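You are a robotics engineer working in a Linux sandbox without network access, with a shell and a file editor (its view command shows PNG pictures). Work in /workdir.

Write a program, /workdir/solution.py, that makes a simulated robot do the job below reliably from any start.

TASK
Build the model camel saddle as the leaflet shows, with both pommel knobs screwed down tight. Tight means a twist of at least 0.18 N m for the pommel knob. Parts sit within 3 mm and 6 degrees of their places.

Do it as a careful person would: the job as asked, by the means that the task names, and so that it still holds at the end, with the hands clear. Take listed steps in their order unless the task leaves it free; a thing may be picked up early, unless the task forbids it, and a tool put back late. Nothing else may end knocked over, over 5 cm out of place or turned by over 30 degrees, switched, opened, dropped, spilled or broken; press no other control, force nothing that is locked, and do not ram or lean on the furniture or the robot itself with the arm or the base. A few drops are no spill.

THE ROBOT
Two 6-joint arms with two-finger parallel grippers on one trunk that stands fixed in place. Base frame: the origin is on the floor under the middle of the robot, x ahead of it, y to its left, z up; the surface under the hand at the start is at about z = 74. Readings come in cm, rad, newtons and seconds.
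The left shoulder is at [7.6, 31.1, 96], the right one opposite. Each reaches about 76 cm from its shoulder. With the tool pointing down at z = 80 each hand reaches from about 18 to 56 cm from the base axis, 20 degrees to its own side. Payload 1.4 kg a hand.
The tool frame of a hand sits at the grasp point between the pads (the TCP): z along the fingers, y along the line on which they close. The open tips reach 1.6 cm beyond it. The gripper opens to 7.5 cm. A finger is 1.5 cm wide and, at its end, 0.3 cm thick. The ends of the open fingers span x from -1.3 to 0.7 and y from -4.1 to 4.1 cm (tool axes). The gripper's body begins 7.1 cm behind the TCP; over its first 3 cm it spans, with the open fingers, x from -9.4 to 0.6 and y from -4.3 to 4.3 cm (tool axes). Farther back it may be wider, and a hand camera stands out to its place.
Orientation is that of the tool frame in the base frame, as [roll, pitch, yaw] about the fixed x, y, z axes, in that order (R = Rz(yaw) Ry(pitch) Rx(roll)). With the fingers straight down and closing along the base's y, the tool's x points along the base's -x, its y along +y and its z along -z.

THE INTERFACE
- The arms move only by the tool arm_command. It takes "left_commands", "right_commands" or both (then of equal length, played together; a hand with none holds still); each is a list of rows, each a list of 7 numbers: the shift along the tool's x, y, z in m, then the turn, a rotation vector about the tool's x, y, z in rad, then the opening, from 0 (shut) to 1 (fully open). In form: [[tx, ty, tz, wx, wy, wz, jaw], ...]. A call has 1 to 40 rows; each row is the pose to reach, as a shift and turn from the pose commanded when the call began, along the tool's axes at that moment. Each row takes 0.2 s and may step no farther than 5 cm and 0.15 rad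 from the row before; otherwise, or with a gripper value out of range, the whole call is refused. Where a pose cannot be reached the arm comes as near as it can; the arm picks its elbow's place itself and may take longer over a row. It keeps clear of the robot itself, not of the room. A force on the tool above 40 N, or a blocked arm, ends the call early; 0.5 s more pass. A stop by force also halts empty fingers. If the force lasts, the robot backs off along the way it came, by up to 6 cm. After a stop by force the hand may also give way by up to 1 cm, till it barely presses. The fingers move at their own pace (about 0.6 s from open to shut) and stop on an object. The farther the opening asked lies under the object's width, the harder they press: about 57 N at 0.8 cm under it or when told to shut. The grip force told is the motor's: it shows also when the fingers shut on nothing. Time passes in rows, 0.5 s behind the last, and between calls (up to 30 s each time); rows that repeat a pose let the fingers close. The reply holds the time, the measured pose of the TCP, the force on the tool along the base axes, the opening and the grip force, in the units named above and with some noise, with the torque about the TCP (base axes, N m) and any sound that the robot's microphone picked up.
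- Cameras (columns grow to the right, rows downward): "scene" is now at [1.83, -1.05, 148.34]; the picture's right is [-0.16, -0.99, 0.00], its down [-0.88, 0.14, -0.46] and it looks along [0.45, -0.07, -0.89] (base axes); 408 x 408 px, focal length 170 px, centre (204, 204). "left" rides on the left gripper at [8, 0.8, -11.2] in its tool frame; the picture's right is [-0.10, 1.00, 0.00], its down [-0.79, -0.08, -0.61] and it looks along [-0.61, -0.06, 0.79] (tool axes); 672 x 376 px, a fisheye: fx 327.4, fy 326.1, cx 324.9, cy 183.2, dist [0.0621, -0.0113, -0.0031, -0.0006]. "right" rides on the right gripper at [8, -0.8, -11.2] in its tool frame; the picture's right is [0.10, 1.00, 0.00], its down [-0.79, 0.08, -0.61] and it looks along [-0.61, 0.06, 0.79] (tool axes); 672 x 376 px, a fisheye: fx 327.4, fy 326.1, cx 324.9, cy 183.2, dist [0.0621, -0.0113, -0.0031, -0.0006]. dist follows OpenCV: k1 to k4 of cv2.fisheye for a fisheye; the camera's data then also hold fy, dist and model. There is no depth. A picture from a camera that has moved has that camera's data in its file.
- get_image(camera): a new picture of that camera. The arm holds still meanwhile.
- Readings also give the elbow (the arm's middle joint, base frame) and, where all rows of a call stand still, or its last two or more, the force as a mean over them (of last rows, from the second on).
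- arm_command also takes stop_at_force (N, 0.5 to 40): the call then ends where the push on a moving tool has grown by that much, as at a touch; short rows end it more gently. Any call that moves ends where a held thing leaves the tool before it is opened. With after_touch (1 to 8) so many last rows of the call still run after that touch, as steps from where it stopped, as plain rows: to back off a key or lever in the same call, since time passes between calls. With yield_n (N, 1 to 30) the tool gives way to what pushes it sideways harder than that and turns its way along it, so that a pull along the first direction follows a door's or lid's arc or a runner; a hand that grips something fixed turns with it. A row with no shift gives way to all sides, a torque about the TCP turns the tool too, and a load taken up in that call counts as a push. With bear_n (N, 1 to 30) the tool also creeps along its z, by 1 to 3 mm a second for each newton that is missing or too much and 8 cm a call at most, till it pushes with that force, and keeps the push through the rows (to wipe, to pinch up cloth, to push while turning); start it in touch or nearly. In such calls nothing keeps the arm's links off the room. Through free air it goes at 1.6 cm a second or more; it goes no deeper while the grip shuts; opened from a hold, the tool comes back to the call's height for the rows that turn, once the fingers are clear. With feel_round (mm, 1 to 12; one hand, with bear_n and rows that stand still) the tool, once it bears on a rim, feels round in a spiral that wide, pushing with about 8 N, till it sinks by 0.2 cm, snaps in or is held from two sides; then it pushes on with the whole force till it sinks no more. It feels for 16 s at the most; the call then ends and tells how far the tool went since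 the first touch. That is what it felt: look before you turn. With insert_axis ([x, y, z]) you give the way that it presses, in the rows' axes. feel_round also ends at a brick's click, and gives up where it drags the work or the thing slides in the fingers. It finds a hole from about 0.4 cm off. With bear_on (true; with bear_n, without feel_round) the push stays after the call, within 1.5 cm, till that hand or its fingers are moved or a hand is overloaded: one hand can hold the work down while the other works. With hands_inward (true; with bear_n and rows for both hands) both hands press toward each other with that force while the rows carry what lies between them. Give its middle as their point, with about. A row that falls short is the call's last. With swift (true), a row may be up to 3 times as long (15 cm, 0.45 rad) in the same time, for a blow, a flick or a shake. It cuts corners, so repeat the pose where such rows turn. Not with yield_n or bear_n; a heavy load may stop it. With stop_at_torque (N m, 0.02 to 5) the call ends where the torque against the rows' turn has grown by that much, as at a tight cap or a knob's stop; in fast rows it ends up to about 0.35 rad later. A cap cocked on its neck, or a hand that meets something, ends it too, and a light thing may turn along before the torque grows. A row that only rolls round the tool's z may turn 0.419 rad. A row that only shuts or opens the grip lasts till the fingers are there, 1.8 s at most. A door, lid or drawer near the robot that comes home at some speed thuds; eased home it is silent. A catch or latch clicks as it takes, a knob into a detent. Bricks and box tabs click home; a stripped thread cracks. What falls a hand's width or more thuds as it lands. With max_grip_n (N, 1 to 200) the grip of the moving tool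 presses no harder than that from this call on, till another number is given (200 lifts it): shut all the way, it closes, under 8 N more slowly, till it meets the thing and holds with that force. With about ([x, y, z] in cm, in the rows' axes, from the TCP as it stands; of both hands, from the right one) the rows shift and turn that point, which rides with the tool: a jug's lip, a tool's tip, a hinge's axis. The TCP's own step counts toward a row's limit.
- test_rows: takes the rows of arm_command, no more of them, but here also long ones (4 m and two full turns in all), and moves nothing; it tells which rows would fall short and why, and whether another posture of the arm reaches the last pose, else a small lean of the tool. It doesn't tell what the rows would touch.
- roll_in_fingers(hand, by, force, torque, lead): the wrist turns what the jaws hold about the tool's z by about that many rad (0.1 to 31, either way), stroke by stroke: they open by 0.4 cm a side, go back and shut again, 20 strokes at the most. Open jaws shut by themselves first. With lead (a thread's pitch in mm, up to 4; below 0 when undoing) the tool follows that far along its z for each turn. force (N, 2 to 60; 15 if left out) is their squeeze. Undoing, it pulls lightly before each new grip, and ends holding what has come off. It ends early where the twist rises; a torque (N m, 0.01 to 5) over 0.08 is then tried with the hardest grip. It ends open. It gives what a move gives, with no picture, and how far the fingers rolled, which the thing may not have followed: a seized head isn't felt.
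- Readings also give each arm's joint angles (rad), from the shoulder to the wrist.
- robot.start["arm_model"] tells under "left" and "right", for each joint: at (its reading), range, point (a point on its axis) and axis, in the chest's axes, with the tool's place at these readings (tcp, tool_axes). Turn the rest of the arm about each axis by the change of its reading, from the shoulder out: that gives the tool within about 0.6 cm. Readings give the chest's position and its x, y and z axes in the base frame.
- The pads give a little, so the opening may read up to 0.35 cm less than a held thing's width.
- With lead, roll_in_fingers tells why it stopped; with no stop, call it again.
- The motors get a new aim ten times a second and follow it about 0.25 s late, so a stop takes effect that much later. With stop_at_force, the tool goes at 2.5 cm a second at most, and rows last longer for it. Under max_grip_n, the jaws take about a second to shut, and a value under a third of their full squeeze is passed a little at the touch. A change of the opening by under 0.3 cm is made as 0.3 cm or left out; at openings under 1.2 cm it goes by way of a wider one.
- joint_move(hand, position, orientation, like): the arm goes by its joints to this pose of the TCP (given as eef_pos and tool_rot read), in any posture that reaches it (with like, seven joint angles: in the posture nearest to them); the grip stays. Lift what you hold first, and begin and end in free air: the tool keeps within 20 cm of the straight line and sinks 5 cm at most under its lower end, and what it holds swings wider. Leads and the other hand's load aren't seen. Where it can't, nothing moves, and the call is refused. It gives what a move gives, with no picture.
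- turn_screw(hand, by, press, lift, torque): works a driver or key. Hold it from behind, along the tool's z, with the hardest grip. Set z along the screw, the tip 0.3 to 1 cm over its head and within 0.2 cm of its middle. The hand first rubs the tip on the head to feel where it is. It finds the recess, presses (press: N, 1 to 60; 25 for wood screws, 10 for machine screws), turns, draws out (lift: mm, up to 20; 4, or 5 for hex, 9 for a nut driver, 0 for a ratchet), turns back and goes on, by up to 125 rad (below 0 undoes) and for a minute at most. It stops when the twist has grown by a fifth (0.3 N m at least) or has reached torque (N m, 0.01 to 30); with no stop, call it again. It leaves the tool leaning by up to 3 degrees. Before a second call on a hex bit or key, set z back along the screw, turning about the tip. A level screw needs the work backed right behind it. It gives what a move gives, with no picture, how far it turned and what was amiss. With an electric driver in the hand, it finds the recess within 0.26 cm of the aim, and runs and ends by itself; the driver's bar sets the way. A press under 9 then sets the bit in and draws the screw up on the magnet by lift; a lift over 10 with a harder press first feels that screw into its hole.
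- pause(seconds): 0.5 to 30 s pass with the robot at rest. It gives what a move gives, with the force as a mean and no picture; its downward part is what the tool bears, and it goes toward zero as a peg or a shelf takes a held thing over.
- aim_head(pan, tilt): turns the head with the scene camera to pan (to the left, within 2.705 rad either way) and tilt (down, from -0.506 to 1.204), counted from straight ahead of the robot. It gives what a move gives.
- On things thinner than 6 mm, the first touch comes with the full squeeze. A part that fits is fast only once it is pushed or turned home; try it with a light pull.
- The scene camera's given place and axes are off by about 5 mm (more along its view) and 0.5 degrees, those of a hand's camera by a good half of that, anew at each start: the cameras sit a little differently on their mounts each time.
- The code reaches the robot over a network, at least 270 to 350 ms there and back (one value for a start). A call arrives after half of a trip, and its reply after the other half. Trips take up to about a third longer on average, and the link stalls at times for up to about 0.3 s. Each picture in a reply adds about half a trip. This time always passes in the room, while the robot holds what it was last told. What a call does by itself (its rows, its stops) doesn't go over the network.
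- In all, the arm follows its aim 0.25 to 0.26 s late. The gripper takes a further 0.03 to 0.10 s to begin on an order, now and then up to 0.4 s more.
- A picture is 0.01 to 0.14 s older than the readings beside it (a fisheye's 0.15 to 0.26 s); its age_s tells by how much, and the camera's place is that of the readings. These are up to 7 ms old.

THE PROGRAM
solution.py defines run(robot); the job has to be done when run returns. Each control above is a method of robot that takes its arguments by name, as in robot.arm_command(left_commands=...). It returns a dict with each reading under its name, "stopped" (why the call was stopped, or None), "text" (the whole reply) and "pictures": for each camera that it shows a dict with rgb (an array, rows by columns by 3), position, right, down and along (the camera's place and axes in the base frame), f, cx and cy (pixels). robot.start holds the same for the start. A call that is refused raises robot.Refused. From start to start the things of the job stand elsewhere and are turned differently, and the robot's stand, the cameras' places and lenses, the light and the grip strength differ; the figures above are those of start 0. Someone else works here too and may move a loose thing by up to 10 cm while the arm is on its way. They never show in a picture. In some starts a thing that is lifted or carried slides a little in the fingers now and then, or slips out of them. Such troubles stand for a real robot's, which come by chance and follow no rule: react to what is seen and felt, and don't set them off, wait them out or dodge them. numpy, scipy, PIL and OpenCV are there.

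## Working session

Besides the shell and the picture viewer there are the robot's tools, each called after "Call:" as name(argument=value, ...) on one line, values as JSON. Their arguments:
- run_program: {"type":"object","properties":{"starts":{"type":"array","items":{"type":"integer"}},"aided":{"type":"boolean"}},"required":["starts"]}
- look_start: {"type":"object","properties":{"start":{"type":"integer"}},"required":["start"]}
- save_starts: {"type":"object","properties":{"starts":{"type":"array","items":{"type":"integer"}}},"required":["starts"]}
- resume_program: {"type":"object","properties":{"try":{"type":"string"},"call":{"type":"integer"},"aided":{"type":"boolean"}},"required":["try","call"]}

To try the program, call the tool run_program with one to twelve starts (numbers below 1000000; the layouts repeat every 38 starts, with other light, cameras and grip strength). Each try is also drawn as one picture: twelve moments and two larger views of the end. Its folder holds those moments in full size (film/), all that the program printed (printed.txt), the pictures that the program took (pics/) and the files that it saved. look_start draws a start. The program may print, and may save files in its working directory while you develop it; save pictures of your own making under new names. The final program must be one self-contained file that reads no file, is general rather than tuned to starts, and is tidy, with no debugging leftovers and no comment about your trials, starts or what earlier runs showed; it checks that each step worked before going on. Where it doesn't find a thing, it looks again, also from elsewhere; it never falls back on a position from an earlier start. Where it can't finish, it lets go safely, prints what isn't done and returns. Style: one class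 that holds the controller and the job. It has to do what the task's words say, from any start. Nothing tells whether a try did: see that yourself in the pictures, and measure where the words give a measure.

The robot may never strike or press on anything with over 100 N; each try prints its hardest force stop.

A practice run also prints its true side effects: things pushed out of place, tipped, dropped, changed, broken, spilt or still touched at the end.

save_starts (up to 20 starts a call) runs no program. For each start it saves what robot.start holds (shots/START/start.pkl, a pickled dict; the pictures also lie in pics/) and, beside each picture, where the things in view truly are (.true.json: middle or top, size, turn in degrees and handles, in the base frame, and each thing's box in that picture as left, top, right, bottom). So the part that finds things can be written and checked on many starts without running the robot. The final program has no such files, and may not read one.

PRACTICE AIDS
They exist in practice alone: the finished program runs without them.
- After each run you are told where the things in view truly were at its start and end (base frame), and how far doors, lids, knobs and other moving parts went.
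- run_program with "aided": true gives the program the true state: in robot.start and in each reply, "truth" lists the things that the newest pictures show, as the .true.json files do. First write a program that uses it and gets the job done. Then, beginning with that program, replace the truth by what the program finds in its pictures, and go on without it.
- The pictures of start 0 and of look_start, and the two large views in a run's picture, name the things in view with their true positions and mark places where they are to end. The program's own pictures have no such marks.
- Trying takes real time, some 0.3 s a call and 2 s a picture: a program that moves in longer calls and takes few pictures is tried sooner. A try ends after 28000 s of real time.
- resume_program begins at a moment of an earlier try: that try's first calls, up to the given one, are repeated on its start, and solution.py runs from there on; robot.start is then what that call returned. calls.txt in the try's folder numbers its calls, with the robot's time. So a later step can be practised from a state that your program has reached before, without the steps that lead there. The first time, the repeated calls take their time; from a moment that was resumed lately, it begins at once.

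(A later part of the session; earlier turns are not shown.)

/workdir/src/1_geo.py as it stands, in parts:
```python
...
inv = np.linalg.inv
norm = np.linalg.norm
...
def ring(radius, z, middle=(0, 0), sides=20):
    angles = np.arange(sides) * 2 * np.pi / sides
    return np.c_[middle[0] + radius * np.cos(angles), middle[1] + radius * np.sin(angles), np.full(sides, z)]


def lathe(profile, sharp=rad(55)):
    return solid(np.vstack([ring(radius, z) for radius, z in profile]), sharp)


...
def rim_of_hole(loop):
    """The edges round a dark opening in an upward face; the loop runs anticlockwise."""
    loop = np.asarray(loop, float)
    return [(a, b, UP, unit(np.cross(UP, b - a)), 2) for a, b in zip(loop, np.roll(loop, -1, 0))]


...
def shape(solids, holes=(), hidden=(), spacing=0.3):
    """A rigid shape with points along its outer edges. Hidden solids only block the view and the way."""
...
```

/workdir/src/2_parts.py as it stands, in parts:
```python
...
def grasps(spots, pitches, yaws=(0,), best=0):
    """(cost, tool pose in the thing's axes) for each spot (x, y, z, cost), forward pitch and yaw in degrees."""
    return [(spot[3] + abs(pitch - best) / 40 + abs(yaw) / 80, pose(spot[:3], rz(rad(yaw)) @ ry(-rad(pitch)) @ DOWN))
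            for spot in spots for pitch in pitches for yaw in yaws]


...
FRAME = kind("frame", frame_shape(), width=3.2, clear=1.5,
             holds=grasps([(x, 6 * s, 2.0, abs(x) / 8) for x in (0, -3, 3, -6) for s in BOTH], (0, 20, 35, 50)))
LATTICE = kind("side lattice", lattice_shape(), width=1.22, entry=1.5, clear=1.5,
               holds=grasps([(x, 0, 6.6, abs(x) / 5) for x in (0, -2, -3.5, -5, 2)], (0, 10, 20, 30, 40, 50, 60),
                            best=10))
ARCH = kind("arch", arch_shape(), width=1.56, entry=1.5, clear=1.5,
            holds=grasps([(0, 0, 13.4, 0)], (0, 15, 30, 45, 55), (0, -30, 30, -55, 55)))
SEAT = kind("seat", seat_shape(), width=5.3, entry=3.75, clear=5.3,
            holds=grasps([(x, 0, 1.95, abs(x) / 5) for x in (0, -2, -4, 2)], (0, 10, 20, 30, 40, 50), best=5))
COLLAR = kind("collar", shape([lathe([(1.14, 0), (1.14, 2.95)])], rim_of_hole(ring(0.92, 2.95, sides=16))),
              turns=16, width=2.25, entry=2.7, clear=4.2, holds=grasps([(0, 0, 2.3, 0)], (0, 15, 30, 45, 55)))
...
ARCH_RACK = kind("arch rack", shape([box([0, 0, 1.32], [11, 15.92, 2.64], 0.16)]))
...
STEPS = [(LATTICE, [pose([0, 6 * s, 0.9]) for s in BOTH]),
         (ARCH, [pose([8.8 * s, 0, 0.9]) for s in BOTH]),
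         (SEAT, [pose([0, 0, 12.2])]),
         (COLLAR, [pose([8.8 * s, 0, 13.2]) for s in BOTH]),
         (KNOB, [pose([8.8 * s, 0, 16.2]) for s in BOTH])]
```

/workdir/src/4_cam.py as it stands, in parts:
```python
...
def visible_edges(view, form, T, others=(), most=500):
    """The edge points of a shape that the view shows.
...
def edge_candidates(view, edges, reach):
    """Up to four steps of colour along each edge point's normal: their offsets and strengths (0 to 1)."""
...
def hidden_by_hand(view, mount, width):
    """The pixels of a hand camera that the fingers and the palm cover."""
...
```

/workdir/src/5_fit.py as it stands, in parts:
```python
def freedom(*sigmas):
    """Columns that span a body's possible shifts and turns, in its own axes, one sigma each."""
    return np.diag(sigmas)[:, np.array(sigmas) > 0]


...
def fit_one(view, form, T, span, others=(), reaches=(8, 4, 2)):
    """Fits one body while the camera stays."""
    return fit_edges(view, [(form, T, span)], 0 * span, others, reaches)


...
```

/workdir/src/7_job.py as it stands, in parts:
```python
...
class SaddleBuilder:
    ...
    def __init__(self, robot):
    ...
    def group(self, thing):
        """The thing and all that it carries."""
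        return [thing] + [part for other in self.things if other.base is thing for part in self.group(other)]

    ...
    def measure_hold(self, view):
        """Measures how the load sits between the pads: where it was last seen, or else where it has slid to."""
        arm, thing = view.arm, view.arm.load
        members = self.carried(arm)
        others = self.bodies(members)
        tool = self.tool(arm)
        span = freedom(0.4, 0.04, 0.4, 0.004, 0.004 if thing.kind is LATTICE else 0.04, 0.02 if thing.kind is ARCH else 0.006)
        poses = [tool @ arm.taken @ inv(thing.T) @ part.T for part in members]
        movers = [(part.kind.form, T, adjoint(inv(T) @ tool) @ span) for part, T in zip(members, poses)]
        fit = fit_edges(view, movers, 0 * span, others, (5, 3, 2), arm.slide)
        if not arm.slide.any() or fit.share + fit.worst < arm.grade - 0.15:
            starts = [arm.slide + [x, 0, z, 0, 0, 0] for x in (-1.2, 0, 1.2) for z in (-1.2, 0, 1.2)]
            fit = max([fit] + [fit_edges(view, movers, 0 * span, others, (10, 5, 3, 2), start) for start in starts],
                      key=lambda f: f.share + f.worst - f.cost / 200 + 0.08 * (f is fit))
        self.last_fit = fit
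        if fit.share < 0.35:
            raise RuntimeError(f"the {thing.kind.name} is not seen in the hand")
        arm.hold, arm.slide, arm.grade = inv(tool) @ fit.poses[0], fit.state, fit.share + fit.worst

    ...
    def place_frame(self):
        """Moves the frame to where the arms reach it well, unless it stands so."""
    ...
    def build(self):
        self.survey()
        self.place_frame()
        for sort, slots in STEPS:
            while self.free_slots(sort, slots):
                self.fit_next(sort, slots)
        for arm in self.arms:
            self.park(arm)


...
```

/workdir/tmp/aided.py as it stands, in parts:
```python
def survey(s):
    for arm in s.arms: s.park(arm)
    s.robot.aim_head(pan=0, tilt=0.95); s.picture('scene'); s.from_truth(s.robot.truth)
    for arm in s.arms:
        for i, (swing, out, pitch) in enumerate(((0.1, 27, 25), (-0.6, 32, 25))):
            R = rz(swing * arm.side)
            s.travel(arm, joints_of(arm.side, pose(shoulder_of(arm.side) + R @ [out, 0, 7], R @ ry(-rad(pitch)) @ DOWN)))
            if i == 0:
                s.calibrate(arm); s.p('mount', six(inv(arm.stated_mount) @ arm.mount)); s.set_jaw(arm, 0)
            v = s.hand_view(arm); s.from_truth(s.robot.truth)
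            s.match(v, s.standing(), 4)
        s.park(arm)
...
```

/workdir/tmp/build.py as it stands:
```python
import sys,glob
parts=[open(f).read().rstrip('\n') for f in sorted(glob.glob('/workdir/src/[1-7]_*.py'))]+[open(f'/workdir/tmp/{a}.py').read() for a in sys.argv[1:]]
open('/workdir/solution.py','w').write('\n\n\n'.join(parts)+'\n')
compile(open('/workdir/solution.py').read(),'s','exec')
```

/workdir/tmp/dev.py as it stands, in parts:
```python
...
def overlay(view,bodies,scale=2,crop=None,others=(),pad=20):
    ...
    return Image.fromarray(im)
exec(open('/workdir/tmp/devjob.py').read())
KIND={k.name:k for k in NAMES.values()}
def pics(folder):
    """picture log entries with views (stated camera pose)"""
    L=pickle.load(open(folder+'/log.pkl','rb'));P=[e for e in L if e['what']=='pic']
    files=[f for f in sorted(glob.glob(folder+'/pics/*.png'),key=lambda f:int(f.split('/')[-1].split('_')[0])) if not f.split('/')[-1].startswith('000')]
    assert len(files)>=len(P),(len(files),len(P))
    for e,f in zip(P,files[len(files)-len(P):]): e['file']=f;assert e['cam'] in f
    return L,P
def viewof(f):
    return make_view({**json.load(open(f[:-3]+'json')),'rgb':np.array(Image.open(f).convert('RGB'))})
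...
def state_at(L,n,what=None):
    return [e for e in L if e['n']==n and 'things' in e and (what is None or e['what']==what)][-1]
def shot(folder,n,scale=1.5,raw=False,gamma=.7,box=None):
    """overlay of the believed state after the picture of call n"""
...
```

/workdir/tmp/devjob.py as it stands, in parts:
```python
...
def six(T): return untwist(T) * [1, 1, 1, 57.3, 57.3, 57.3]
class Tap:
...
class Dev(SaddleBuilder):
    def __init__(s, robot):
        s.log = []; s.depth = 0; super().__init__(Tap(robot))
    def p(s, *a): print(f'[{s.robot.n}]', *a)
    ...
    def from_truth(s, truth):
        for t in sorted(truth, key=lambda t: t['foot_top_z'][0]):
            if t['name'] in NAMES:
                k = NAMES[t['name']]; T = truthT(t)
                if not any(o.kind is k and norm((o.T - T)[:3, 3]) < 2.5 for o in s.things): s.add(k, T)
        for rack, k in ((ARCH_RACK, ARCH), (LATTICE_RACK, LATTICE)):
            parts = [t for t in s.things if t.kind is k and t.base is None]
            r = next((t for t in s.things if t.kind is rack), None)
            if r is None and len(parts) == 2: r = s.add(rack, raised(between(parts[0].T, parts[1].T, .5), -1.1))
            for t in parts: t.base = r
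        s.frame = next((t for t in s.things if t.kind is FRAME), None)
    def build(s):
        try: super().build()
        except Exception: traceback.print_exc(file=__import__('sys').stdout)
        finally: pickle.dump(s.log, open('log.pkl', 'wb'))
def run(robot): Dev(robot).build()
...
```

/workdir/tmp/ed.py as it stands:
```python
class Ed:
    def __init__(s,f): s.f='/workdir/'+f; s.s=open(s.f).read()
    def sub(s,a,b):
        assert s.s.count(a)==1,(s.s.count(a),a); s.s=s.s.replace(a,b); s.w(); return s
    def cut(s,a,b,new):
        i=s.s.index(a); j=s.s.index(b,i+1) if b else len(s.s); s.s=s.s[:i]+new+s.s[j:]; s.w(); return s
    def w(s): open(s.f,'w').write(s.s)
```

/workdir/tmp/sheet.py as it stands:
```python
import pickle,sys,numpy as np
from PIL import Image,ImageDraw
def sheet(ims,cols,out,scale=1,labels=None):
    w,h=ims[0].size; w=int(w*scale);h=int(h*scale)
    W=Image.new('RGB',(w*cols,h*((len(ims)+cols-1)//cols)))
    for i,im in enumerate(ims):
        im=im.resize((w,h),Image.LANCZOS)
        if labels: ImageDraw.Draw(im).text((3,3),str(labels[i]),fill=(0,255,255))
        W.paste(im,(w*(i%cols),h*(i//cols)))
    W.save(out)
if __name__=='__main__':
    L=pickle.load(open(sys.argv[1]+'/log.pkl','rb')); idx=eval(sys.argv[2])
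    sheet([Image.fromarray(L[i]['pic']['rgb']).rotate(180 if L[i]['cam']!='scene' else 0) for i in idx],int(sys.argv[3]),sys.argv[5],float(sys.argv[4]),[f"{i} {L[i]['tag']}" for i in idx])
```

```bash
cd /workdir && grep -v -E "^\[[0-9]+\] +(truth|picked)" runs/013_start0/printed.txt | cut -c1-150 | head -52; python3 - <<'EOF'
exec(open('tmp/dev.py').read())
d='runs/013_start0'
sheet([shot(d,n,1.1) for n in (166,205,243,253)]+[shot(d,270,2.2,raw=r,box=(180,100,516,288)) for r in (1,0)],2,'tmp/a.png',1)
EOF
```

```text
[9] mount [-0.    0.06  0.26 -0.05  0.04 -0.18]
[11]   match l cam [ 0.3 -0.1 -0.6 -3.3 -1.1  1.5] frame:0.90/0.89n142d0.1 collar!!:0.30/0.15n29d0.0 rchrack:0.72/0.71n209d0.1 icerack:0.71/0.66n123d0
[20] mount [ 0.17 -0.15  0.02  0.2   0.19 -0.06]
[26] PICK left frame [40.4   3.27 74.  ] at [-0. -6.  2.] pitch 0 yaw 180
[42]  down 1 more; miss [ 0.01 -0.04 -0.3 ] [ 0.06  0.1  -0.13] 
[46] SET DOWN [30.  3. 74.] 90
[55] PICK right side lattice [ 48.28 -23.81  75.1 ] at [0.  0.  6.6] pitch 10 yaw 180
[72]  down 0 more; miss [-0.01  0.09  0.04] [-0.09 -0.07  0.26] 
[75] INSERT side lattice [0.  6.  0.9]
[87]  down 0 more; miss [-0.02 -0.04 -0.14] [-0.33  0.1  -0.03] true-believed [0.14 0.03 0.11] yaw 0.0 tilt 1/0.3
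[94] PICK right side lattice [ 54.3  -24.12  75.1 ] at [0.  0.  6.6] pitch 10 yaw 180
[107]  down 0 more; miss [-0.07  0.02 -0.12] [-0.17  0.21 -0.04] 
[110]   hold side lattice 0.71 0.69 n50 c0 [ 0.02 -0.01  0.15 -0.04 -0.09  0.11] true-believed [-0.03  0.07 -0.15] yaw -0.8 tilt 2/0.2
[110] INSERT side lattice [ 0.  -6.   0.9]
[122]  down 0 more; miss [-0.01  0.04  0.08] [-0.01  0.17 -0.18] true-believed [-0.07  0.12 -0.01] yaw 0.2 tilt 2/0.2
[129] PICK left arch [46.26 27.57 75.1 ] at [ 0.   0.  13.4] pitch 0 yaw 180
[144]  down 0 more; miss [ 0.07 -0.05 -0.13] [-0.07 -0.16  0.09] 
[147] INSERT arch [ 8.8 -0.   0.9]
[151]   hold arch 0.50 0.47 n179 c5 [ 0.05  0.12  0.24  0.45  0.59 -0.46] true-believed [-0.19  0.06 -0.44] yaw 1.2 tilt 0/0.6
[153]   hold arch 0.59 0.54 n174 c0 [-0.03  0.01 -0.02  0.09  0.17 -0.12] true-believed [-0.07  0.02 -0.12] yaw 0.0 tilt 1/0.3
[165]  down 2 more; miss [0.08 0.04 0.01] [-0.03 -0.08  0.07] true-believed [-0.03  0.04 -0.08] yaw -0.1 tilt 0/0.1
[172] PICK left arch [46.66 21.15 75.1 ] at [ 0.   0.  13.4] pitch 15 yaw 0
[185]  down 0 more; miss [-0.04 -0.02 -0.24] [ 0.07  0.27 -0.04] 
[189] INSERT arch [-8.8  0.   0.9]
[206]  down 2 more; miss [ 0.07 -0.06  0.08] [-0.    0.06 -0.04] true-believed [ 0.04  0.09 -0.15] yaw 0.0 tilt 1/0.1
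[213] PICK right seat [ 33.2  -35.79  74.  ] at [0.   0.   1.95] pitch 10 yaw 180
[221]   match r cam [-0.  -0.1 -0.  -0.1  0.  -0. ] frame:0.85/0.84n78d0.0 seat!!:0.11/0.05n131d0.0 knob:0.92/0.85n9d0.0 0.6s
[221]   match r cam [ 0.  0. -0.  0.  0. -0.] seat!!:0.12/0.06n135d0.0 0.1s
[221] MOVED seat [ 7.56  5.53  0.    0.    0.   -0.79]
[238]  down 2 more; miss [-0.   -0.02 -0.1 ] [ 0.05 -0.03  0.03] 
[241] INSERT seat [ 0.   0.  12.2]
[244]   hold seat 0.67 0.53 n119 c1 [ 0.12  0.   -0.23  0.02  0.52  0.16] true-believed [-0.37 -0.25 -0.46] yaw 0.3 tilt 5/5.4
[254]  down 0 more; miss [ 0.07 -0.04 -0.11] [-0.04 -0.05  0.13] true-believed [-0.04  0.03 -0.37] yaw -0.1 tilt 1/0.1
[261] PICK left collar [31.03 32.06 74.  ] at [0.  0.  2.3] pitch 0 yaw -113
[270]   match l cam [ 0.   0.1 -0.   0.1 -0.  -0. ] frame:0.81/0.73n181d0.0 collar!!:0.46/0.39n60d0.0 0.1s
[270]   match l cam [ 0.  0.  0. -0. -0. -0.] collar!!:0.45/0.38n60d0.0 0.1s
[270] MOVED collar [ 0.24 -0.11  0.    0.    0.   -0.  ]
[271]   match l cam [ 0.   0.  -0.   0.1  0.   0. ] frame:0.82/0.74n179d0.0 collar!!:0.45/0.39n60d0.0 0.1s
[271]   match l cam [-0.  0.  0. -0.  0. -0.] collar!!:0.45/0.39n60d0.0 0.1s
Traceback (most recent call last):
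  File "solution.py", line 1326, in look
    try: return _look(s, arm, thing, search)
                ~~~~~^^^^^^^^^^^^^^^^^^^^^^^
  File "solution.py", line 883, in look
    raise RuntimeError(f"the {root.kind.name} is not where it was")
RuntimeError: the collar is not where it was

During handling of the above exception, another exception occurred:

Traceback (most recent call last):
  File "solution.py", line 1302, in build
    try: super().build()
```

View /workdir/tmp/a.png

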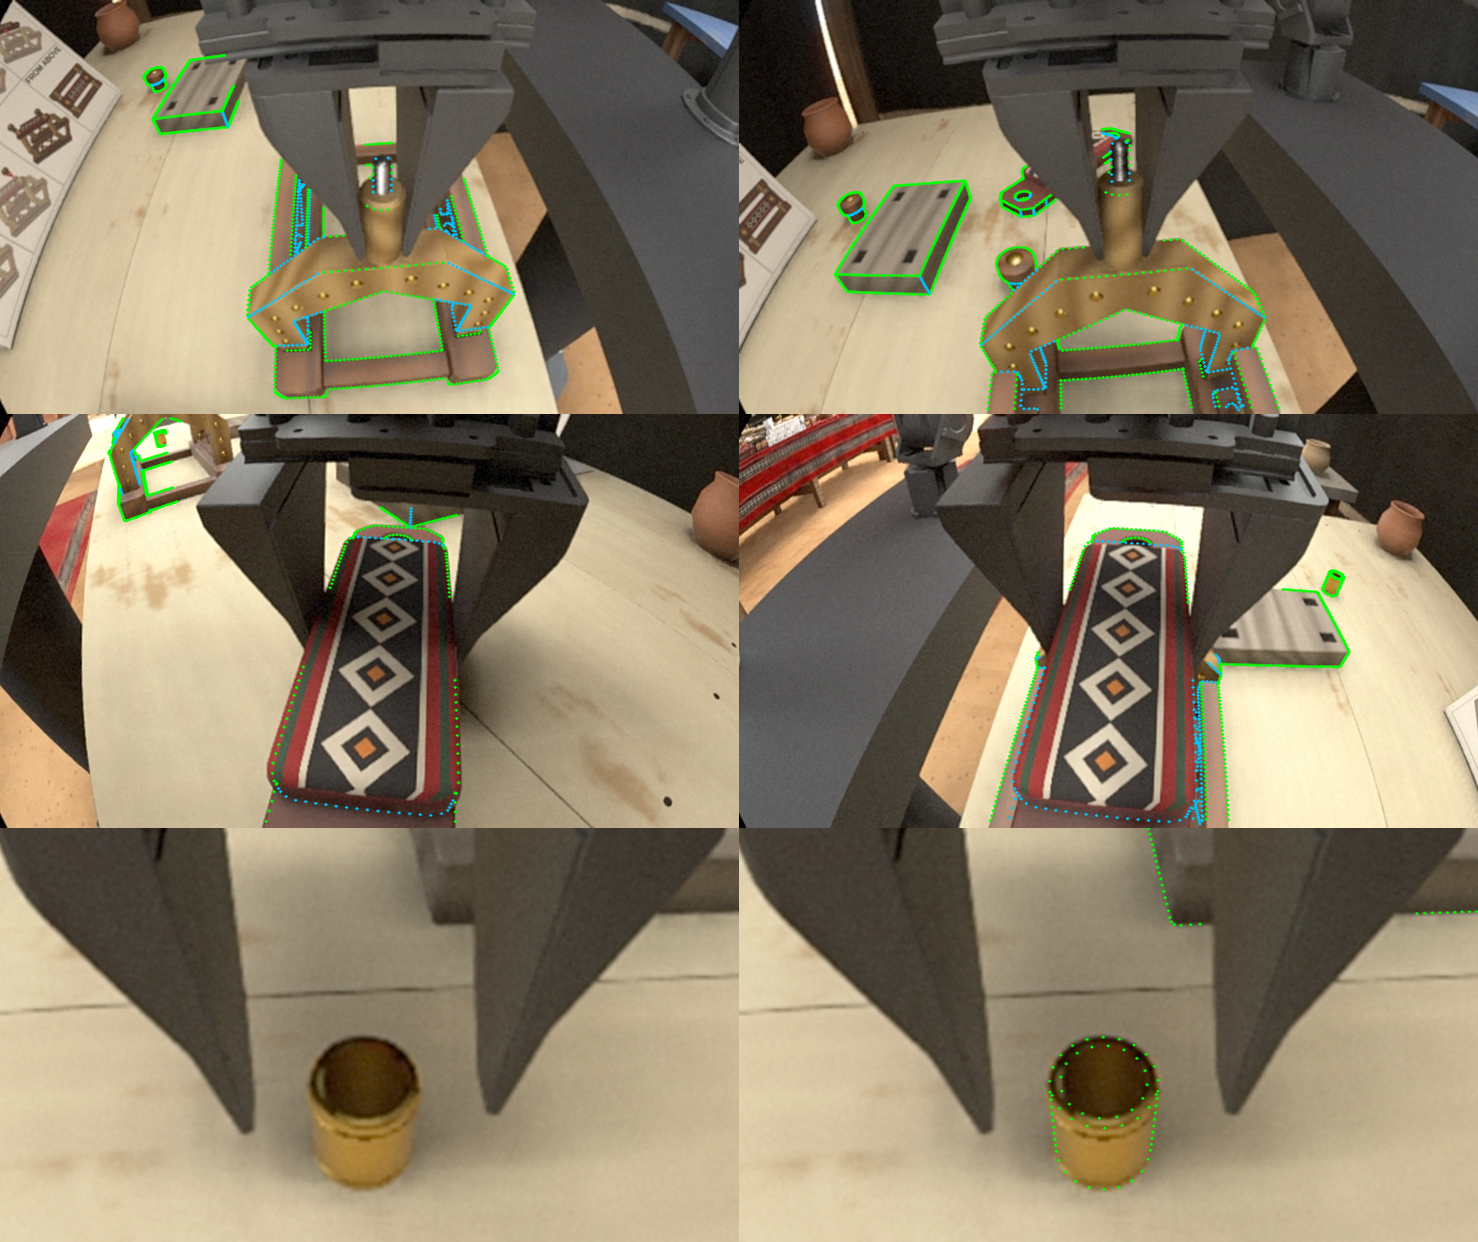

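```bash
cd /workdir && python3 - <<'EOF'
exec(open('tmp/ed.py').read())
e=Ed('src/2_parts.py')
e.sub('shape([lathe([(1.14, 0), (1.14, 2.95)])], rim_of_hole(ring(0.92, 2.95, sides=16))),','shape([lathe([(1.0, 0), (1.12, 0.14), (1.14, 2.8), (1.0, 2.98)], np.pi)], spacing=0.2),')
e.sub('grasps([(x, 0, 1.95, abs(x) / 5) for x in (0, -2, -4, 2)], (0, 10, 20, 30, 40, 50), best=5)','grasps([(x, 0, 1.95, abs(x + 3) / 5) for x in (-3, -4.5, -1, 1)], (0, 10, 20, 30, 40, 50))')
e.sub('(x, 0, 6.6, abs(x) / 5) for x in (0, -2, -3.5, -5, 2)','(x, 0, 6.7, abs(x + 1.5) / 5) for x in (-1.5, 0, -3.5, -5, 2)').sub('''(0, 10, 20, 30, 40, 50, 60),
                            best=10))''','(0, 10, 20, 30, 40, 50, 60)))')
e=Ed('src/7_job.py')
e.sub("0.004 if thing.kind is LATTICE else 0.04","0.04 if thing.kind in (ARCH, FRAME) else 0.006")
e=Ed('tmp/devjob.py')
e.sub("s.log = []; s.depth = 0; super().__init__(Tap(robot))","""s.log = []; s.depth = 0; R = Tap(robot)
        if 'left' not in R.start.get('pictures', {}) or 'right' not in R.start['pictures']:
            R.start = dict(R.pause(seconds=1)); R.start['pictures'] = {}; R.start['truth'] = []
            for c in ('left', 'right', 'scene'):
                r = R.get_image(camera=c); R.start['pictures'].update(r['pictures']); R.start['truth'] += r.get('truth') or []
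        super().__init__(R)""")
e.sub('''        for rack, k in ((ARCH_RACK''','''        s.frame = next((t for t in s.things if t.kind is FRAME), None)
        for k, slots in STEPS:
            for t in s.things:
                if s.frame and t.kind is k and any(norm((s.frame.T @ q - t.T)[:3, 3]) < 1.5 for q in slots): t.base = s.frame
        for rack, k in ((ARCH_RACK''')
e=Ed('tmp/aided.py')
e.sub('''def survey(s):
''','''def survey(s):
    s.from_truth(s.robot.start['truth'])
''')
Ed('src/7_job.py').sub('''        self.place_frame()
''','''        if len(self.group(self.frame)) == 1:
            self.place_frame()
''')
EOF
python3 tmp/build.py devjob aided; sed -n 258,262p runs/013_start0/calls.txt
```

```text
258 460.6 s get_image
259 462.3 s arm_command
260 464.6 s arm_command
261 465.0 s get_image
262 467.3 s arm_command
```

Call:
resume_program(try="013_start0", call=260, aided=true)

```text
start 0: the program ran to its end; ended at 534 s after 38 calls; force stops 0; side effects: none; picture: runs/014_start0/film.png
truly, at the start (base frame, cm): saddle frame middle [40.3, 3.3, 75.2], turned 144.0 degrees; saddle arch middle [46.4, 27.6, 83.3], turned -88.0 degrees; side lattice middle [48.1, -23.7, 78.7], turned -93.0 degrees; pommel collar middle [31.1, 32.3, 75.5], turned 114.0 degrees; saddle arch middle [46.6, 21.2, 83.3], turned -88.0 degrees; side lattice middle [54.1, -24.0, 78.7], turned -93.0 degrees; pommel collar middle [58.8, 34.5, 75.5], turned 44.0 degrees; saddle seat middle [33.0, -35.6, 75.3], turned -131.0 degrees; pommel knob middle [61.1, -29.1, 75.5], turned 164.0 degrees; pommel knob middle [37.9, -17.0, 75.5], turned -143.0 degrees; arch rack middle [46.5, 24.4, 75.3], turned -88.0 degrees; lattice rack middle [51.1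, -23.9, 75.3], turned -93.0 degrees
truly, at the end (base frame, cm): saddle frame middle [30.1, 3.0, 75.2], turned 89.0 degrees; saddle arch middle [30.3, 11.8, 83.2], turned 89.0 degrees; side lattice middle [24.2, 3.0, 78.6], turned -91.0 degrees; pommel collar middle [31.1, 32.3, 75.5], turned 114.0 degrees; saddle arch middle [30.1, -5.9, 83.2], turned -91.0 degrees; side lattice middle [36.1, 2.8, 78.6], turned -91.0 degrees; saddle seat middle [30.2, 3.0, 87.6], turned -91.0 degrees; pommel knob middle [61.1, -29.1, 75.5], turned 164.0 degrees; pommel knob middle [37.9, -17.0, 75.5], turned -143.0 degrees; arch rack middle [46.5, 24.4, 75.3], turned -88.0 degrees
-0.01 -0.14 -0.05  0.09]
[15]   match l cam [ 0.4 -0.6 -0.3 -3.5 -1.1  1.3] frame:0.77/0.70n78d0.2 collar!!:0.39/0.03n16d0.0 knob:0.88/0.84n15d0.2 rchrack:0.81/0.79n53d0.1 icerack:0.73/0.62n41d0.1 0.2s
[24] mount [ 0.19 -0.08  0.12  0.23  0.17 -0.32]
[30] PICK left collar [31.05 31.99 74.  ] at [0.  0.  2.3] pitch 0 yaw -113
[37]   match l cam [ 0.   0.  -0.   0.1  0.   0.1] frame:0.83/0.76n187d0.0 collar!!:0.46/0.44n46d0.0 rchrack:0.86/0.80n40d0.0 0.1s
[37]   match l cam [0. 0. 0. 0. 0. 0.] collar!!:0.44/0.42n46d0.0 0.1s
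[37] MOVED collar [ 0.27 -0.05  0.    0.    0.   -0.  ]
[38]   match l cam [-0.   0.  -0.   0.1  0.   0. ] frame:0.83/0.77n187d0.0 collar!!:0.44/0.39n46d0.0 rchrack:0.86/0.80n40d0.0 0.2s
[38]   match l cam [ 0.  0.  0.  0.  0. -0.] collar!!:0.43/0.39n46d0.0 0.1s
Traceback (most recent call last):
  File "solution.py", line 1336, in look
    try: return _look(s, arm, thing, search)
                ~~~~~^^^^^^^^^^^^^^^^^^^^^^^
  File "solution.py", line 882, in look
    raise RuntimeError(f"the {root.kind.name} is not where it was")
RuntimeError: the collar is not where it was

During handling of the above exception, another exception occurred:

Traceback (most recent call last):
  File "solution.py", line 1311, in build
    try: super().build()
         ~~~~~~~~~~~~~^^
  File "solution.py", line 1208, in build
    self.fit_next(sort, slots)
    ~~~~~~~~~~~~~^^^^^^^^^^^^^
  File "solution.py", line 1199, in fit_next
    self.pick(plan.arm, plan.thing, plan.take)
    ~~~~~~~~~^^^^^^^^^^^^^^^^^^^^^^^^^^^^^^^^^
  File "solution.py", line 1282, in pick
    super().pick(arm, thing, take); s.p(' picked w', arm.width, 'error', six(s.error_at(arm, arm.read)))
    ~~~~~~~~~~~~^^^^^^^^^^^^^^^^^^
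  File "solution.py", line 1049, in pick
    self.come_down(arm, thing, lambda: thing.T @ take, (PICK_RISE - 0.7, 1.2, 0.4, 0), 0.15)
    ~~~~~~~~~~~~~~^^^^^^^^^^^^^^^^^^^^^^^^^^^^^^^^^^^^^^^^^^^^^^^^^^^^^^^^^^^^^^^^^^^^^^^^^^
  File "solution.py", line 1278, in come_down
    n = s.robot.n; super().come_down(arm, thing, goal, heights, *a); G = raised(goal(), heights[-1]); T = s.tool(arm)
                   ~~~~~~~~~~~~~~~~~^^^^^^^^^^^^^^^^^^^^^^^^^^^^^^^
  File "solution.py", line 1035, in come_down
    view = self.look(arm, thing)
  File "solution.py", line 1341, in look
    return _look(s, arm, thing, 2.5)
  File "solution.py", line 882, in look
    raise RuntimeError(f"the {root.kind.name} is not where it was")
RuntimeError: the collar is not where it was
```

```bash
cd /workdir && sed -i 's/except Exception: traceback.print_exc(file=__import__(.sys.).stdout)/except Exception as x: s.p("FAILED", repr(x), " < ".join(f"{f.name}:{f.lineno}" for f in traceback.extract_tb(x.__traceback__)[::-1][:7]))/' tmp/devjob.py && ls runs/014_start0/pics | head -30 | tr '\n' ' ' && python3 - <<'EOF'
exec(open('tmp/dev.py').read())
d='runs/013_start0';L,P=pics(d);ims=[]
for n in (266,268,270):
    e=[p for p in P if p['n']<=n][-1];v=viewof(e['file']);s=state_at(L,e['n']);A=s['arms'][0];v.T=s['cam'];v.blind=hidden_by_hand(v,A['mount'],A['width'])
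    T=min([t['T'] for t in s['things'] if t['kind']=='collar'],key=lambda T:T[0,3])
    f=fit_one(v,COLLAR.form,T,freedom(.3,.3,.2,0,0,0));print(f.share,f.worst,f.amount,six(inv(T)@f.poses[0]))
    ims+=[overlay(v,[(COLLAR.form,f.poses[0])],6,crop=(480,520))]
    E=visible_edges(v,COLLAR.form,f.poses[0]);pl,st=edge_candidates(v,E,3)
print(np.c_[E.P,pl[:,0],st[:,0]][::3])
sheet(ims,3,'tmp/a.png',1)
EOF
```

```text
302_left.json 302_left.png 303_right.json 303_right.png 305_scene.json 305_scene.png 309_scene.json 309_scene.png 312_left.json 312_left.png 314_left.json 314_left.png 316_left.json 316_left.png 318_left.json 318_left.png 324_right.json 324_right.png 326_right.json 326_right.png 328_right.json 328_right.png 330_right.json 330_right.png 335_left.json 335_left.png 337_left.json 337_left.png 340_left.json 340_left.png 0.5970599076271539 0.5517442775914273 33.91649897693421 [ 0.05  0.11  0.27  0.    0.   -0.  ]
0.5420990481473836 0.508568490447753 45.203113013378044 [ 0.05  0.11  0.29  0.    0.   -0.  ]
0.5150215764198672 0.4921138643367088 47.906339608474596 [ 0.09  0.16  0.35  0.    0.   -0.  ]
[[ 1.07 -0.35  0.24  1.48  0.31]
 [ 1.07 -0.35  0.86 -1.4   0.28]
 [ 1.07 -0.35  1.47  0.    0.39]
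 [ 1.08 -0.35  2.08  0.79  0.48]
 [ 1.08 -0.35  2.7  -0.43  0.95]
 [ 1.04 -0.43  2.8  -0.18  0.97]
 [-1.13 -0.09  2.8  -0.34  0.97]
 [ 0.59 -0.96  2.8   0.05  0.98]
 [ 0.86 -0.73  2.8  -0.17  0.97]
 [-0.43 -1.04  2.8   1.11  0.98]
 [ 0.09 -1.13  2.8   1.08  0.97]
 [-1.04  0.43  2.8  -0.82  0.98]
 [-0.09  1.11  0.14  0.85  0.91]
 [-0.91  0.66  0.24  1.96  0.33]
 [-0.91  0.66  0.86  3.42  0.09]
 [-0.91  0.66  1.47 -2.64  0.52]
 [-0.92  0.67  2.08  0.56  0.6 ]
 [-0.92  0.67  2.7  -0.63  0.95]
 [-1.1   0.26  2.8  -0.8   0.98]
 [ 0.09  1.11  0.14  1.2   0.93]
 [ 0.84  0.72  0.14  1.27  0.93]
 [ 1.11  0.09  0.14 -0.9   0.8 ]]
```

View /workdir/tmp/a.png

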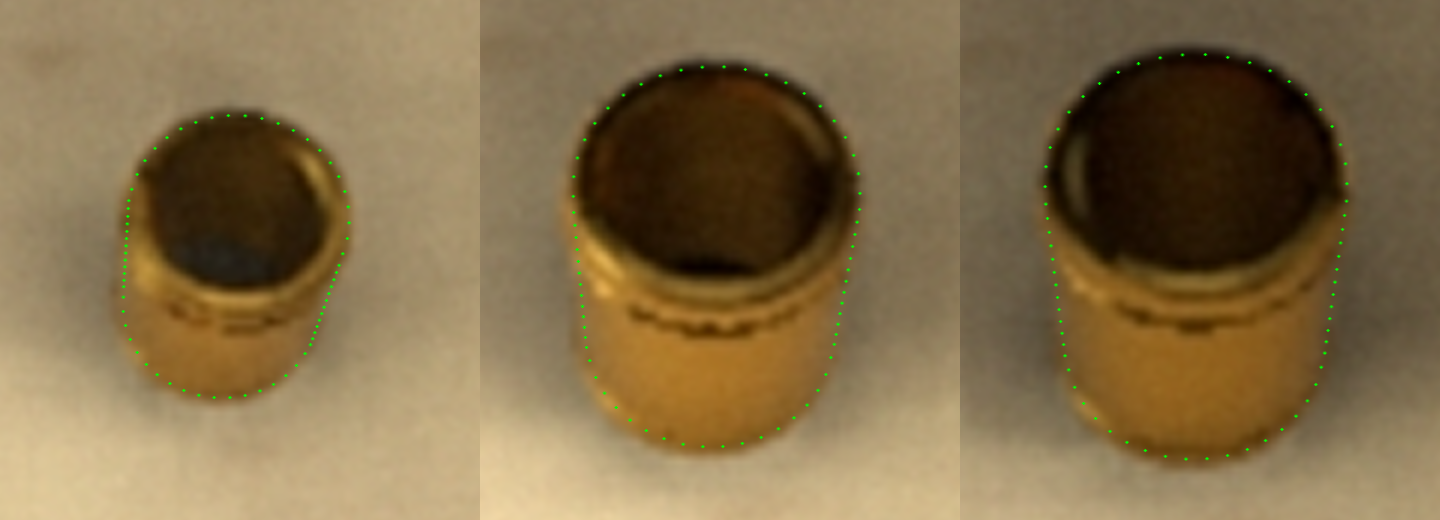

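```bash
cd /workdir && wc -l src/*.py tmp/*.py && cat src/1_geo.py src/2_parts.py
```

```text
   212 src/1_geo.py
    76 src/2_parts.py
   114 src/3_arm.py
   120 src/4_cam.py
   113 src/5_fit.py
   571 src/7_job.py
     7 tmp/aid.py
    31 tmp/aided.py
    39 tmp/ba.py
    30 tmp/ba2.py
    72 tmp/base.py
    71 tmp/base2.py
     4 tmp/build.py
    20 tmp/cams.py
    35 tmp/col.py
    20 tmp/data.py
    22 tmp/dead.py
    81 tmp/dev.py
    99 tmp/devjob.py
     7 tmp/ed.py
    50 tmp/fing.py
    22 tmp/holdtest.py
    63 tmp/job.py
    22 tmp/kfit.py
    20 tmp/kin.py
    40 tmp/models0.py
     1 tmp/params.py
    15 tmp/pol.py
    13 tmp/sends.py
    13 tmp/sheet.py
     5 tmp/t.py
    13 tmp/tab.py
  2021 total
"""Builds the model camel saddle: lattices, arches, seat, collars and knobs on the frame.

Lengths are in cm, angles in rad, poses are 4 x 4 matrices in the base frame.
"""
from types import SimpleNamespace as Record

import cv2
import numpy as np
from scipy.spatial import ConvexHull
from scipy.spatial.transform import Rotation

# ---------------------------------------------------------------- poses

UP = np.array([0.0, 0.0, 1.0])
DOWN = np.diag([-1.0, 1.0, -1.0])
inv = np.linalg.inv
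norm = np.linalg.norm
rad = np.radians


def turn(vector):
    return cv2.Rodrigues(np.asarray(vector, float))[0]


def turn_vector(R):
    return Rotation.from_matrix(R).as_rotvec()


def rx(angle):
    return turn([angle, 0, 0])


def ry(angle):
    return turn([0, angle, 0])


def rz(angle):
    return turn([0, 0, angle])


def pose(p=(0, 0, 0), R=np.eye(3)):
    T = np.eye(4)
    T[:3, :3], T[:3, 3] = R, p
    return T


def twist(v):
    """The pose reached by shifting and turning at once."""
    return pose(turn(v[3:] / 2) @ v[:3], turn(v[3:]))


def poses_of(shifts, turns):
    """Poses from arrays of shifts and turn vectors."""
    T = np.zeros(turns.shape[:-1] + (4, 4))
    T[..., :3, :3] = Rotation.from_rotvec(turns.reshape(-1, 3)).as_matrix().reshape(turns.shape + (3,))
    T[..., :3, 3], T[..., 3, 3] = shifts, 1
    return T


def untwist(T):
    return np.r_[T[:3, 3], turn_vector(T[:3, :3])]


def apply(T, points):
    return np.asarray(points, float) @ T[:3, :3].T + T[:3, 3]


def raised(T, dz):
    return pose([0, 0, dz]) @ T


def between(A, B, share):
    return pose(A[:3, 3] + share * (B[:3, 3] - A[:3, 3]),
                A[:3, :3] @ turn(share * turn_vector(A[:3, :3].T @ B[:3, :3])))


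def gap(A, B):
    """The distance and the angle between two poses."""
    step = untwist(inv(A) @ B)
    return norm(step[:3]), norm(step[3:])


def heading(T):
    return np.arctan2(T[1, 0], T[0, 0])


def wrap(angle, period=2 * np.pi):
    return (angle + period / 2) % period - period / 2


def unit(v):
    return v / np.maximum(norm(v, axis=-1, keepdims=True), 1e-12)


# ---------------------------------------------------------------- shapes


def solid(points, sharp=rad(55)):
    """A convex solid; its edges carry the normals of their faces and a mark if they are sharp."""
    points = np.asarray(points, float)
    hull = ConvexHull(points)
    normals = hull.equations[:, :3]
    edges = []
    for i, neighbours in enumerate(hull.neighbors):
        for k, j in enumerate(neighbours):
            if j > i and normals[i] @ normals[j] < 0.9999:
                a, b = points[np.delete(hull.simplices[i], k)]
                edges.append((a, b, normals[i], normals[j], int(normals[i] @ normals[j] < np.cos(sharp))))
    corners = points[hull.vertices]
    middle = (corners.min(0) + corners.max(0)) / 2
    return Record(planes=np.unique(hull.equations.round(5), axis=0), edges=edges, corners=corners,
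                  middle=middle, radius=norm(corners - middle, axis=1).max())


def box(middle, size, bevel=0.0):
    signs = np.array([[x, y, z] for x in (-1, 1) for y in (-1, 1) for z in (-1, 1)])
    half = np.array(size) / 2
    if not bevel:
        return solid(middle + signs * half)
    steps = np.vstack([np.eye(3), unit(1 - np.eye(3))])
    return solid(np.vstack([middle + signs * (half - bevel + bevel * step) for step in steps]))


def ring(radius, z, middle=(0, 0), sides=20):
    angles = np.arange(sides) * 2 * np.pi / sides
    return np.c_[middle[0] + radius * np.cos(angles), middle[1] + radius * np.sin(angles), np.full(sides, z)]


def lathe(profile, sharp=rad(55)):
    return solid(np.vstack([ring(radius, z) for radius, z in profile]), sharp)


def rod(a, b, radius):
    a, b = np.array(a, float), np.array(b, float)
    across = np.linalg.svd((b - a)[None])[2][1:]
    rim = ring(radius, 0, sides=8)[:, :2] @ across
    return solid(np.vstack([a + rim, b + rim]), np.pi)


def rim_of_hole(loop):
    """The edges round a dark opening in an upward face; the loop runs anticlockwise."""
    loop = np.asarray(loop, float)
    return [(a, b, UP, unit(np.cross(UP, b - a)), 2) for a, b in zip(loop, np.roll(loop, -1, 0))]


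def rectangle(x, y, z, length, width):
    return [(x + i * length / 2, y + j * width / 2, z) for i, j in ((-1, -1), (1, -1), (1, 1), (-1, 1))]


def depth_in(piece, points):
    """How far the points lie inside the solid; outside it, minus their distance or less."""
    return -(points @ piece.planes[:, :3].T + piece.planes[:, 3]).max(-1)


def cloud_of(solids, spacing):
    """Points on the surfaces of the solids."""
    points = []
    for piece in solids:
        axes = [np.linspace(a, b, int((b - a) / spacing) + 2)
                for a, b in zip(piece.corners.min(0), piece.corners.max(0))]
        grid = np.stack(np.meshgrid(*axes), -1).reshape(-1, 3)
        depth = depth_in(piece, grid)
        points += [np.linspace(a, b, int(norm(b - a) / spacing) + 2) for a, b, *_ in piece.edges]
        points.append(grid[(depth > -0.05) & (depth < 0.7 * spacing)])
    points = np.vstack(points)
    return points[np.unique(np.rint(points / (0.6 * spacing)), axis=0, return_index=True)[1]]


def shape(solids, holes=(), hidden=(), spacing=0.3):
    """A rigid shape with points along its outer edges. Hidden solids only block the view and the way."""
    rows = []
    for a, b, n1, n2, kind in [edge for piece in solids for edge in piece.edges] + list(holes):
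        length = norm(b - a)
        count = max(1, int(round(length / spacing)))
        if length > 0.12:
            for t in (np.arange(count) + 0.5) / count:
                rows.append(np.r_[a + t * (b - a), (b - a) / length, n1, n2, kind, length / count])
    rows = np.array(rows)
    P, N1, N2 = rows[:, :3], rows[:, 6:9], rows[:, 9:12]
    keep = np.ones(len(rows), bool)
    for piece in solids:
        for n, m in ((N1, N2), (N2, N1)):
            inward = unit(m - n * (m * n).sum(1, keepdims=True))
            keep &= (depth_in(piece, P + 0.02 * n - 0.01 * inward) < 0.005) | (rows[:, 12] == 2)
    rows = rows[keep]
    solids = list(solids) + list(hidden)
    return Record(solids=solids, P=rows[:, :3], along=rows[:, 3:6], N1=rows[:, 6:9], N2=rows[:, 9:12],
                  kind=rows[:, 12].astype(int), length=rows[:, 13], cloud=cloud_of(solids, 2.5 * spacing),
                  hull=solid(np.vstack([piece.corners for piece in solids])))


def first_hit(eye, points, bodies):
    """Where the rays from the eye first meet one of the (shape, pose) bodies; 1 is at the points."""
    hit = np.full(len(points), np.inf)
    for form, T in bodies:
        back = inv(T)
        origin = apply(back, eye)
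        rays = apply(back, points) - origin
        units = unit(rays)
        for piece in form.solids:
            to = piece.middle - origin
            near = np.flatnonzero(to @ to - np.maximum(units @ to, 0) ** 2 < piece.radius ** 2)
            if len(near):
                slope = rays[near] @ piece.planes[:, :3].T
                slope[np.abs(slope) < 1e-9] = 1e-9
                t = -(piece.planes[:, :3] @ origin + piece.planes[:, 3]) / slope
                enter = np.where(slope < 0, t, 0).max(1)
                leave = np.where(slope > 0, t, np.inf).min(1)
                hit[near] = np.minimum(hit[near], np.where(enter < leave, enter, np.inf))
    return hit


# ---------------------------------------------------------------- the things

TABLE = 74.0
BOTH = (-1, 1)


def frame_shape():
    rails = [box([0, 6 * s, 1.2], [24.98, 3.26, 2.4], 0.2) for s in BOTH]
    bars = [box([11 * s, 0, 0.7], [1.85, 10, 1.4], 0.15) for s in BOTH]
    mortises = [edge for i in BOTH for j in BOTH for x, length, width in ((8.8, 1.38, 1.8), (5.0, 1.74, 1.0))
                for edge in rim_of_hole(rectangle(i * x, j * 6.0, 2.4, length, width))]
    return shape(rails + bars, mortises)


def lattice_shape():
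    bars = [box([0, 0, 6.69], [13.58, 1.28, 1.14]), box([0, 0, 1.9], [13.54, 1.28, 0.8])]
    sticks = [rod([3.05 * s - 2.42 * t, 0, 2.35], [3.05 * s + 2.42 * t, 0, 6.17], 0.31) for s in BOTH for t in BOTH]
    return shape(bars + sticks, hidden=[box([5 * s, 0, 0.75], [1.6, 0.9, 1.5]) for s in BOTH])


def arch_shape():
    outlines = ([(4.84, 1.5), (7.16, 1.5), (7.16, 6.73), (4.84, 6.46), (4.84, 5.96)],
                [(4.84, 5.96), (7.16, 6.73), (2.6, 11.28), (0, 11.28), (0, 9.0)])
    legs = [solid([(0.865 * t, s * y, z) for y, z in outline for t in BOTH]) for outline in outlines for s in BOTH]
    post = [lathe([(0.78, 11.2), (0.78, 15.0)]), lathe([(0.3, 14.9), (0.3, 16.35), (0.18, 16.55)])]
    return shape(legs + post, hidden=[box([0, 6 * s, 0.75], [1.3, 1.75, 1.5]) for s in BOTH])


def seat_shape():
    half = [(10.78, 0), (10.78, 1.69), (9.78, 2.69), (8.8, 2.69), (7.8, 2.69), (6.8, 2.69), (6.8, 0)]
    outer = half + [(x, -y) for x, y in half[5:0:-1]]
    inner = ring(0.93, 0, (8.8, 0), 12)[:, :2]
    ends = [solid([(s * x, y, z) for x, y in (outer[k - 1], outer[k], inner[k - 1], inner[k]) for z in (0, 1.02)])
            for k in range(12) for s in BOTH]
    return shape(ends + [box([0, 0, 0.51], [13.6, 5.38, 1.02]), box([0, 0, 1.65], [13.03, 5.13, 2], 0.45)])


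def grasps(spots, pitches, yaws=(0,), best=0):
    """(cost, tool pose in the thing's axes) for each spot (x, y, z, cost), forward pitch and yaw in degrees."""
    return [(spot[3] + abs(pitch - best) / 40 + abs(yaw) / 80, pose(spot[:3], rz(rad(yaw)) @ ry(-rad(pitch)) @ DOWN))
            for spot in spots for pitch in pitches for yaw in yaws]


def kind(name, form, turns=2, holds=(), width=0.0, entry=0.0, clear=0.0):
    """`turns`: poses that look alike; `entry`: the depth of its fit; `clear`: the rise that frees it."""
    return Record(name=name, form=form, grasps=sorted(holds, key=lambda hold: hold[0]), width=width, entry=entry,
                  clear=clear, round=turns > 2,
                  turns=np.array([pose(R=rz(2 * np.pi * i / turns)) for i in range(turns)]))


FRAME = kind("frame", frame_shape(), width=3.2, clear=1.5,
             holds=grasps([(x, 6 * s, 2.0, abs(x) / 8) for x in (0, -3, 3, -6) for s in BOTH], (0, 20, 35, 50)))
LATTICE = kind("side lattice", lattice_shape(), width=1.22, entry=1.5, clear=1.5,
               holds=grasps([(x, 0, 6.7, abs(x + 1.5) / 5) for x in (-1.5, 0, -3.5, -5, 2)], (0, 10, 20, 30, 40, 50, 60)))
ARCH = kind("arch", arch_shape(), width=1.56, entry=1.5, clear=1.5,
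            holds=grasps([(0, 0, 13.4, 0)], (0, 15, 30, 45, 55), (0, -30, 30, -55, 55)))
SEAT = kind("seat", seat_shape(), width=5.3, entry=3.75, clear=5.3,
            holds=grasps([(x, 0, 1.95, abs(x + 3) / 5) for x in (-3, -4.5, -1, 1)], (0, 10, 20, 30, 40, 50)))
COLLAR = kind("collar", shape([lathe([(1.0, 0), (1.12, 0.14), (1.14, 2.8), (1.0, 2.98)], np.pi)], spacing=0.2),
              turns=16, width=2.25, entry=2.7, clear=4.2, holds=grasps([(0, 0, 2.3, 0)], (0, 15, 30, 45, 55)))
KNOB = kind("knob", shape([lathe([(1.13, 0), (1.13, 1.63)]),
                           lathe([(1.55, 1.53), (1.67, 1.8), (1.67, 2.76), (0.99, 3.14)], rad(80))]),
            turns=16, width=3.3, entry=1.2, clear=1.2, holds=grasps([(0, 0, 2.3, 0)], (0, 15, 30, 45, 55, 62)))
ARCH_RACK = kind("arch rack", shape([box([0, 0, 1.32], [11, 15.92, 2.64], 0.16)]))
LATTICE_RACK = kind("lattice rack", shape([box([0, 0, 1.28], [14.94, 9.96, 2.56])]))
LEAFLET = kind("leaflet", shape([solid([(21 * s, y, z) for s in BOTH
                                        for y, z in ((-9.6, 0), (9.6, 0), (2, 26.5), (3, 26.5))])], spacing=0.7), 1)

# Where parts stand in the axes of what carries them.
IN_RACK = {ARCH_RACK.name: (ARCH, [pose([3.2 * s, 0, 1.1]) for s in BOTH]),
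           LATTICE_RACK.name: (LATTICE, [pose([0, 3.0 * s, 1.1]) for s in BOTH])}
STEPS = [(LATTICE, [pose([0, 6 * s, 0.9]) for s in BOTH]),
         (ARCH, [pose([8.8 * s, 0, 0.9]) for s in BOTH]),
         (SEAT, [pose([0, 0, 12.2])]),
         (COLLAR, [pose([8.8 * s, 0, 13.2]) for s in BOTH]),
         (KNOB, [pose([8.8 * s, 0, 16.2]) for s in BOTH])]
```

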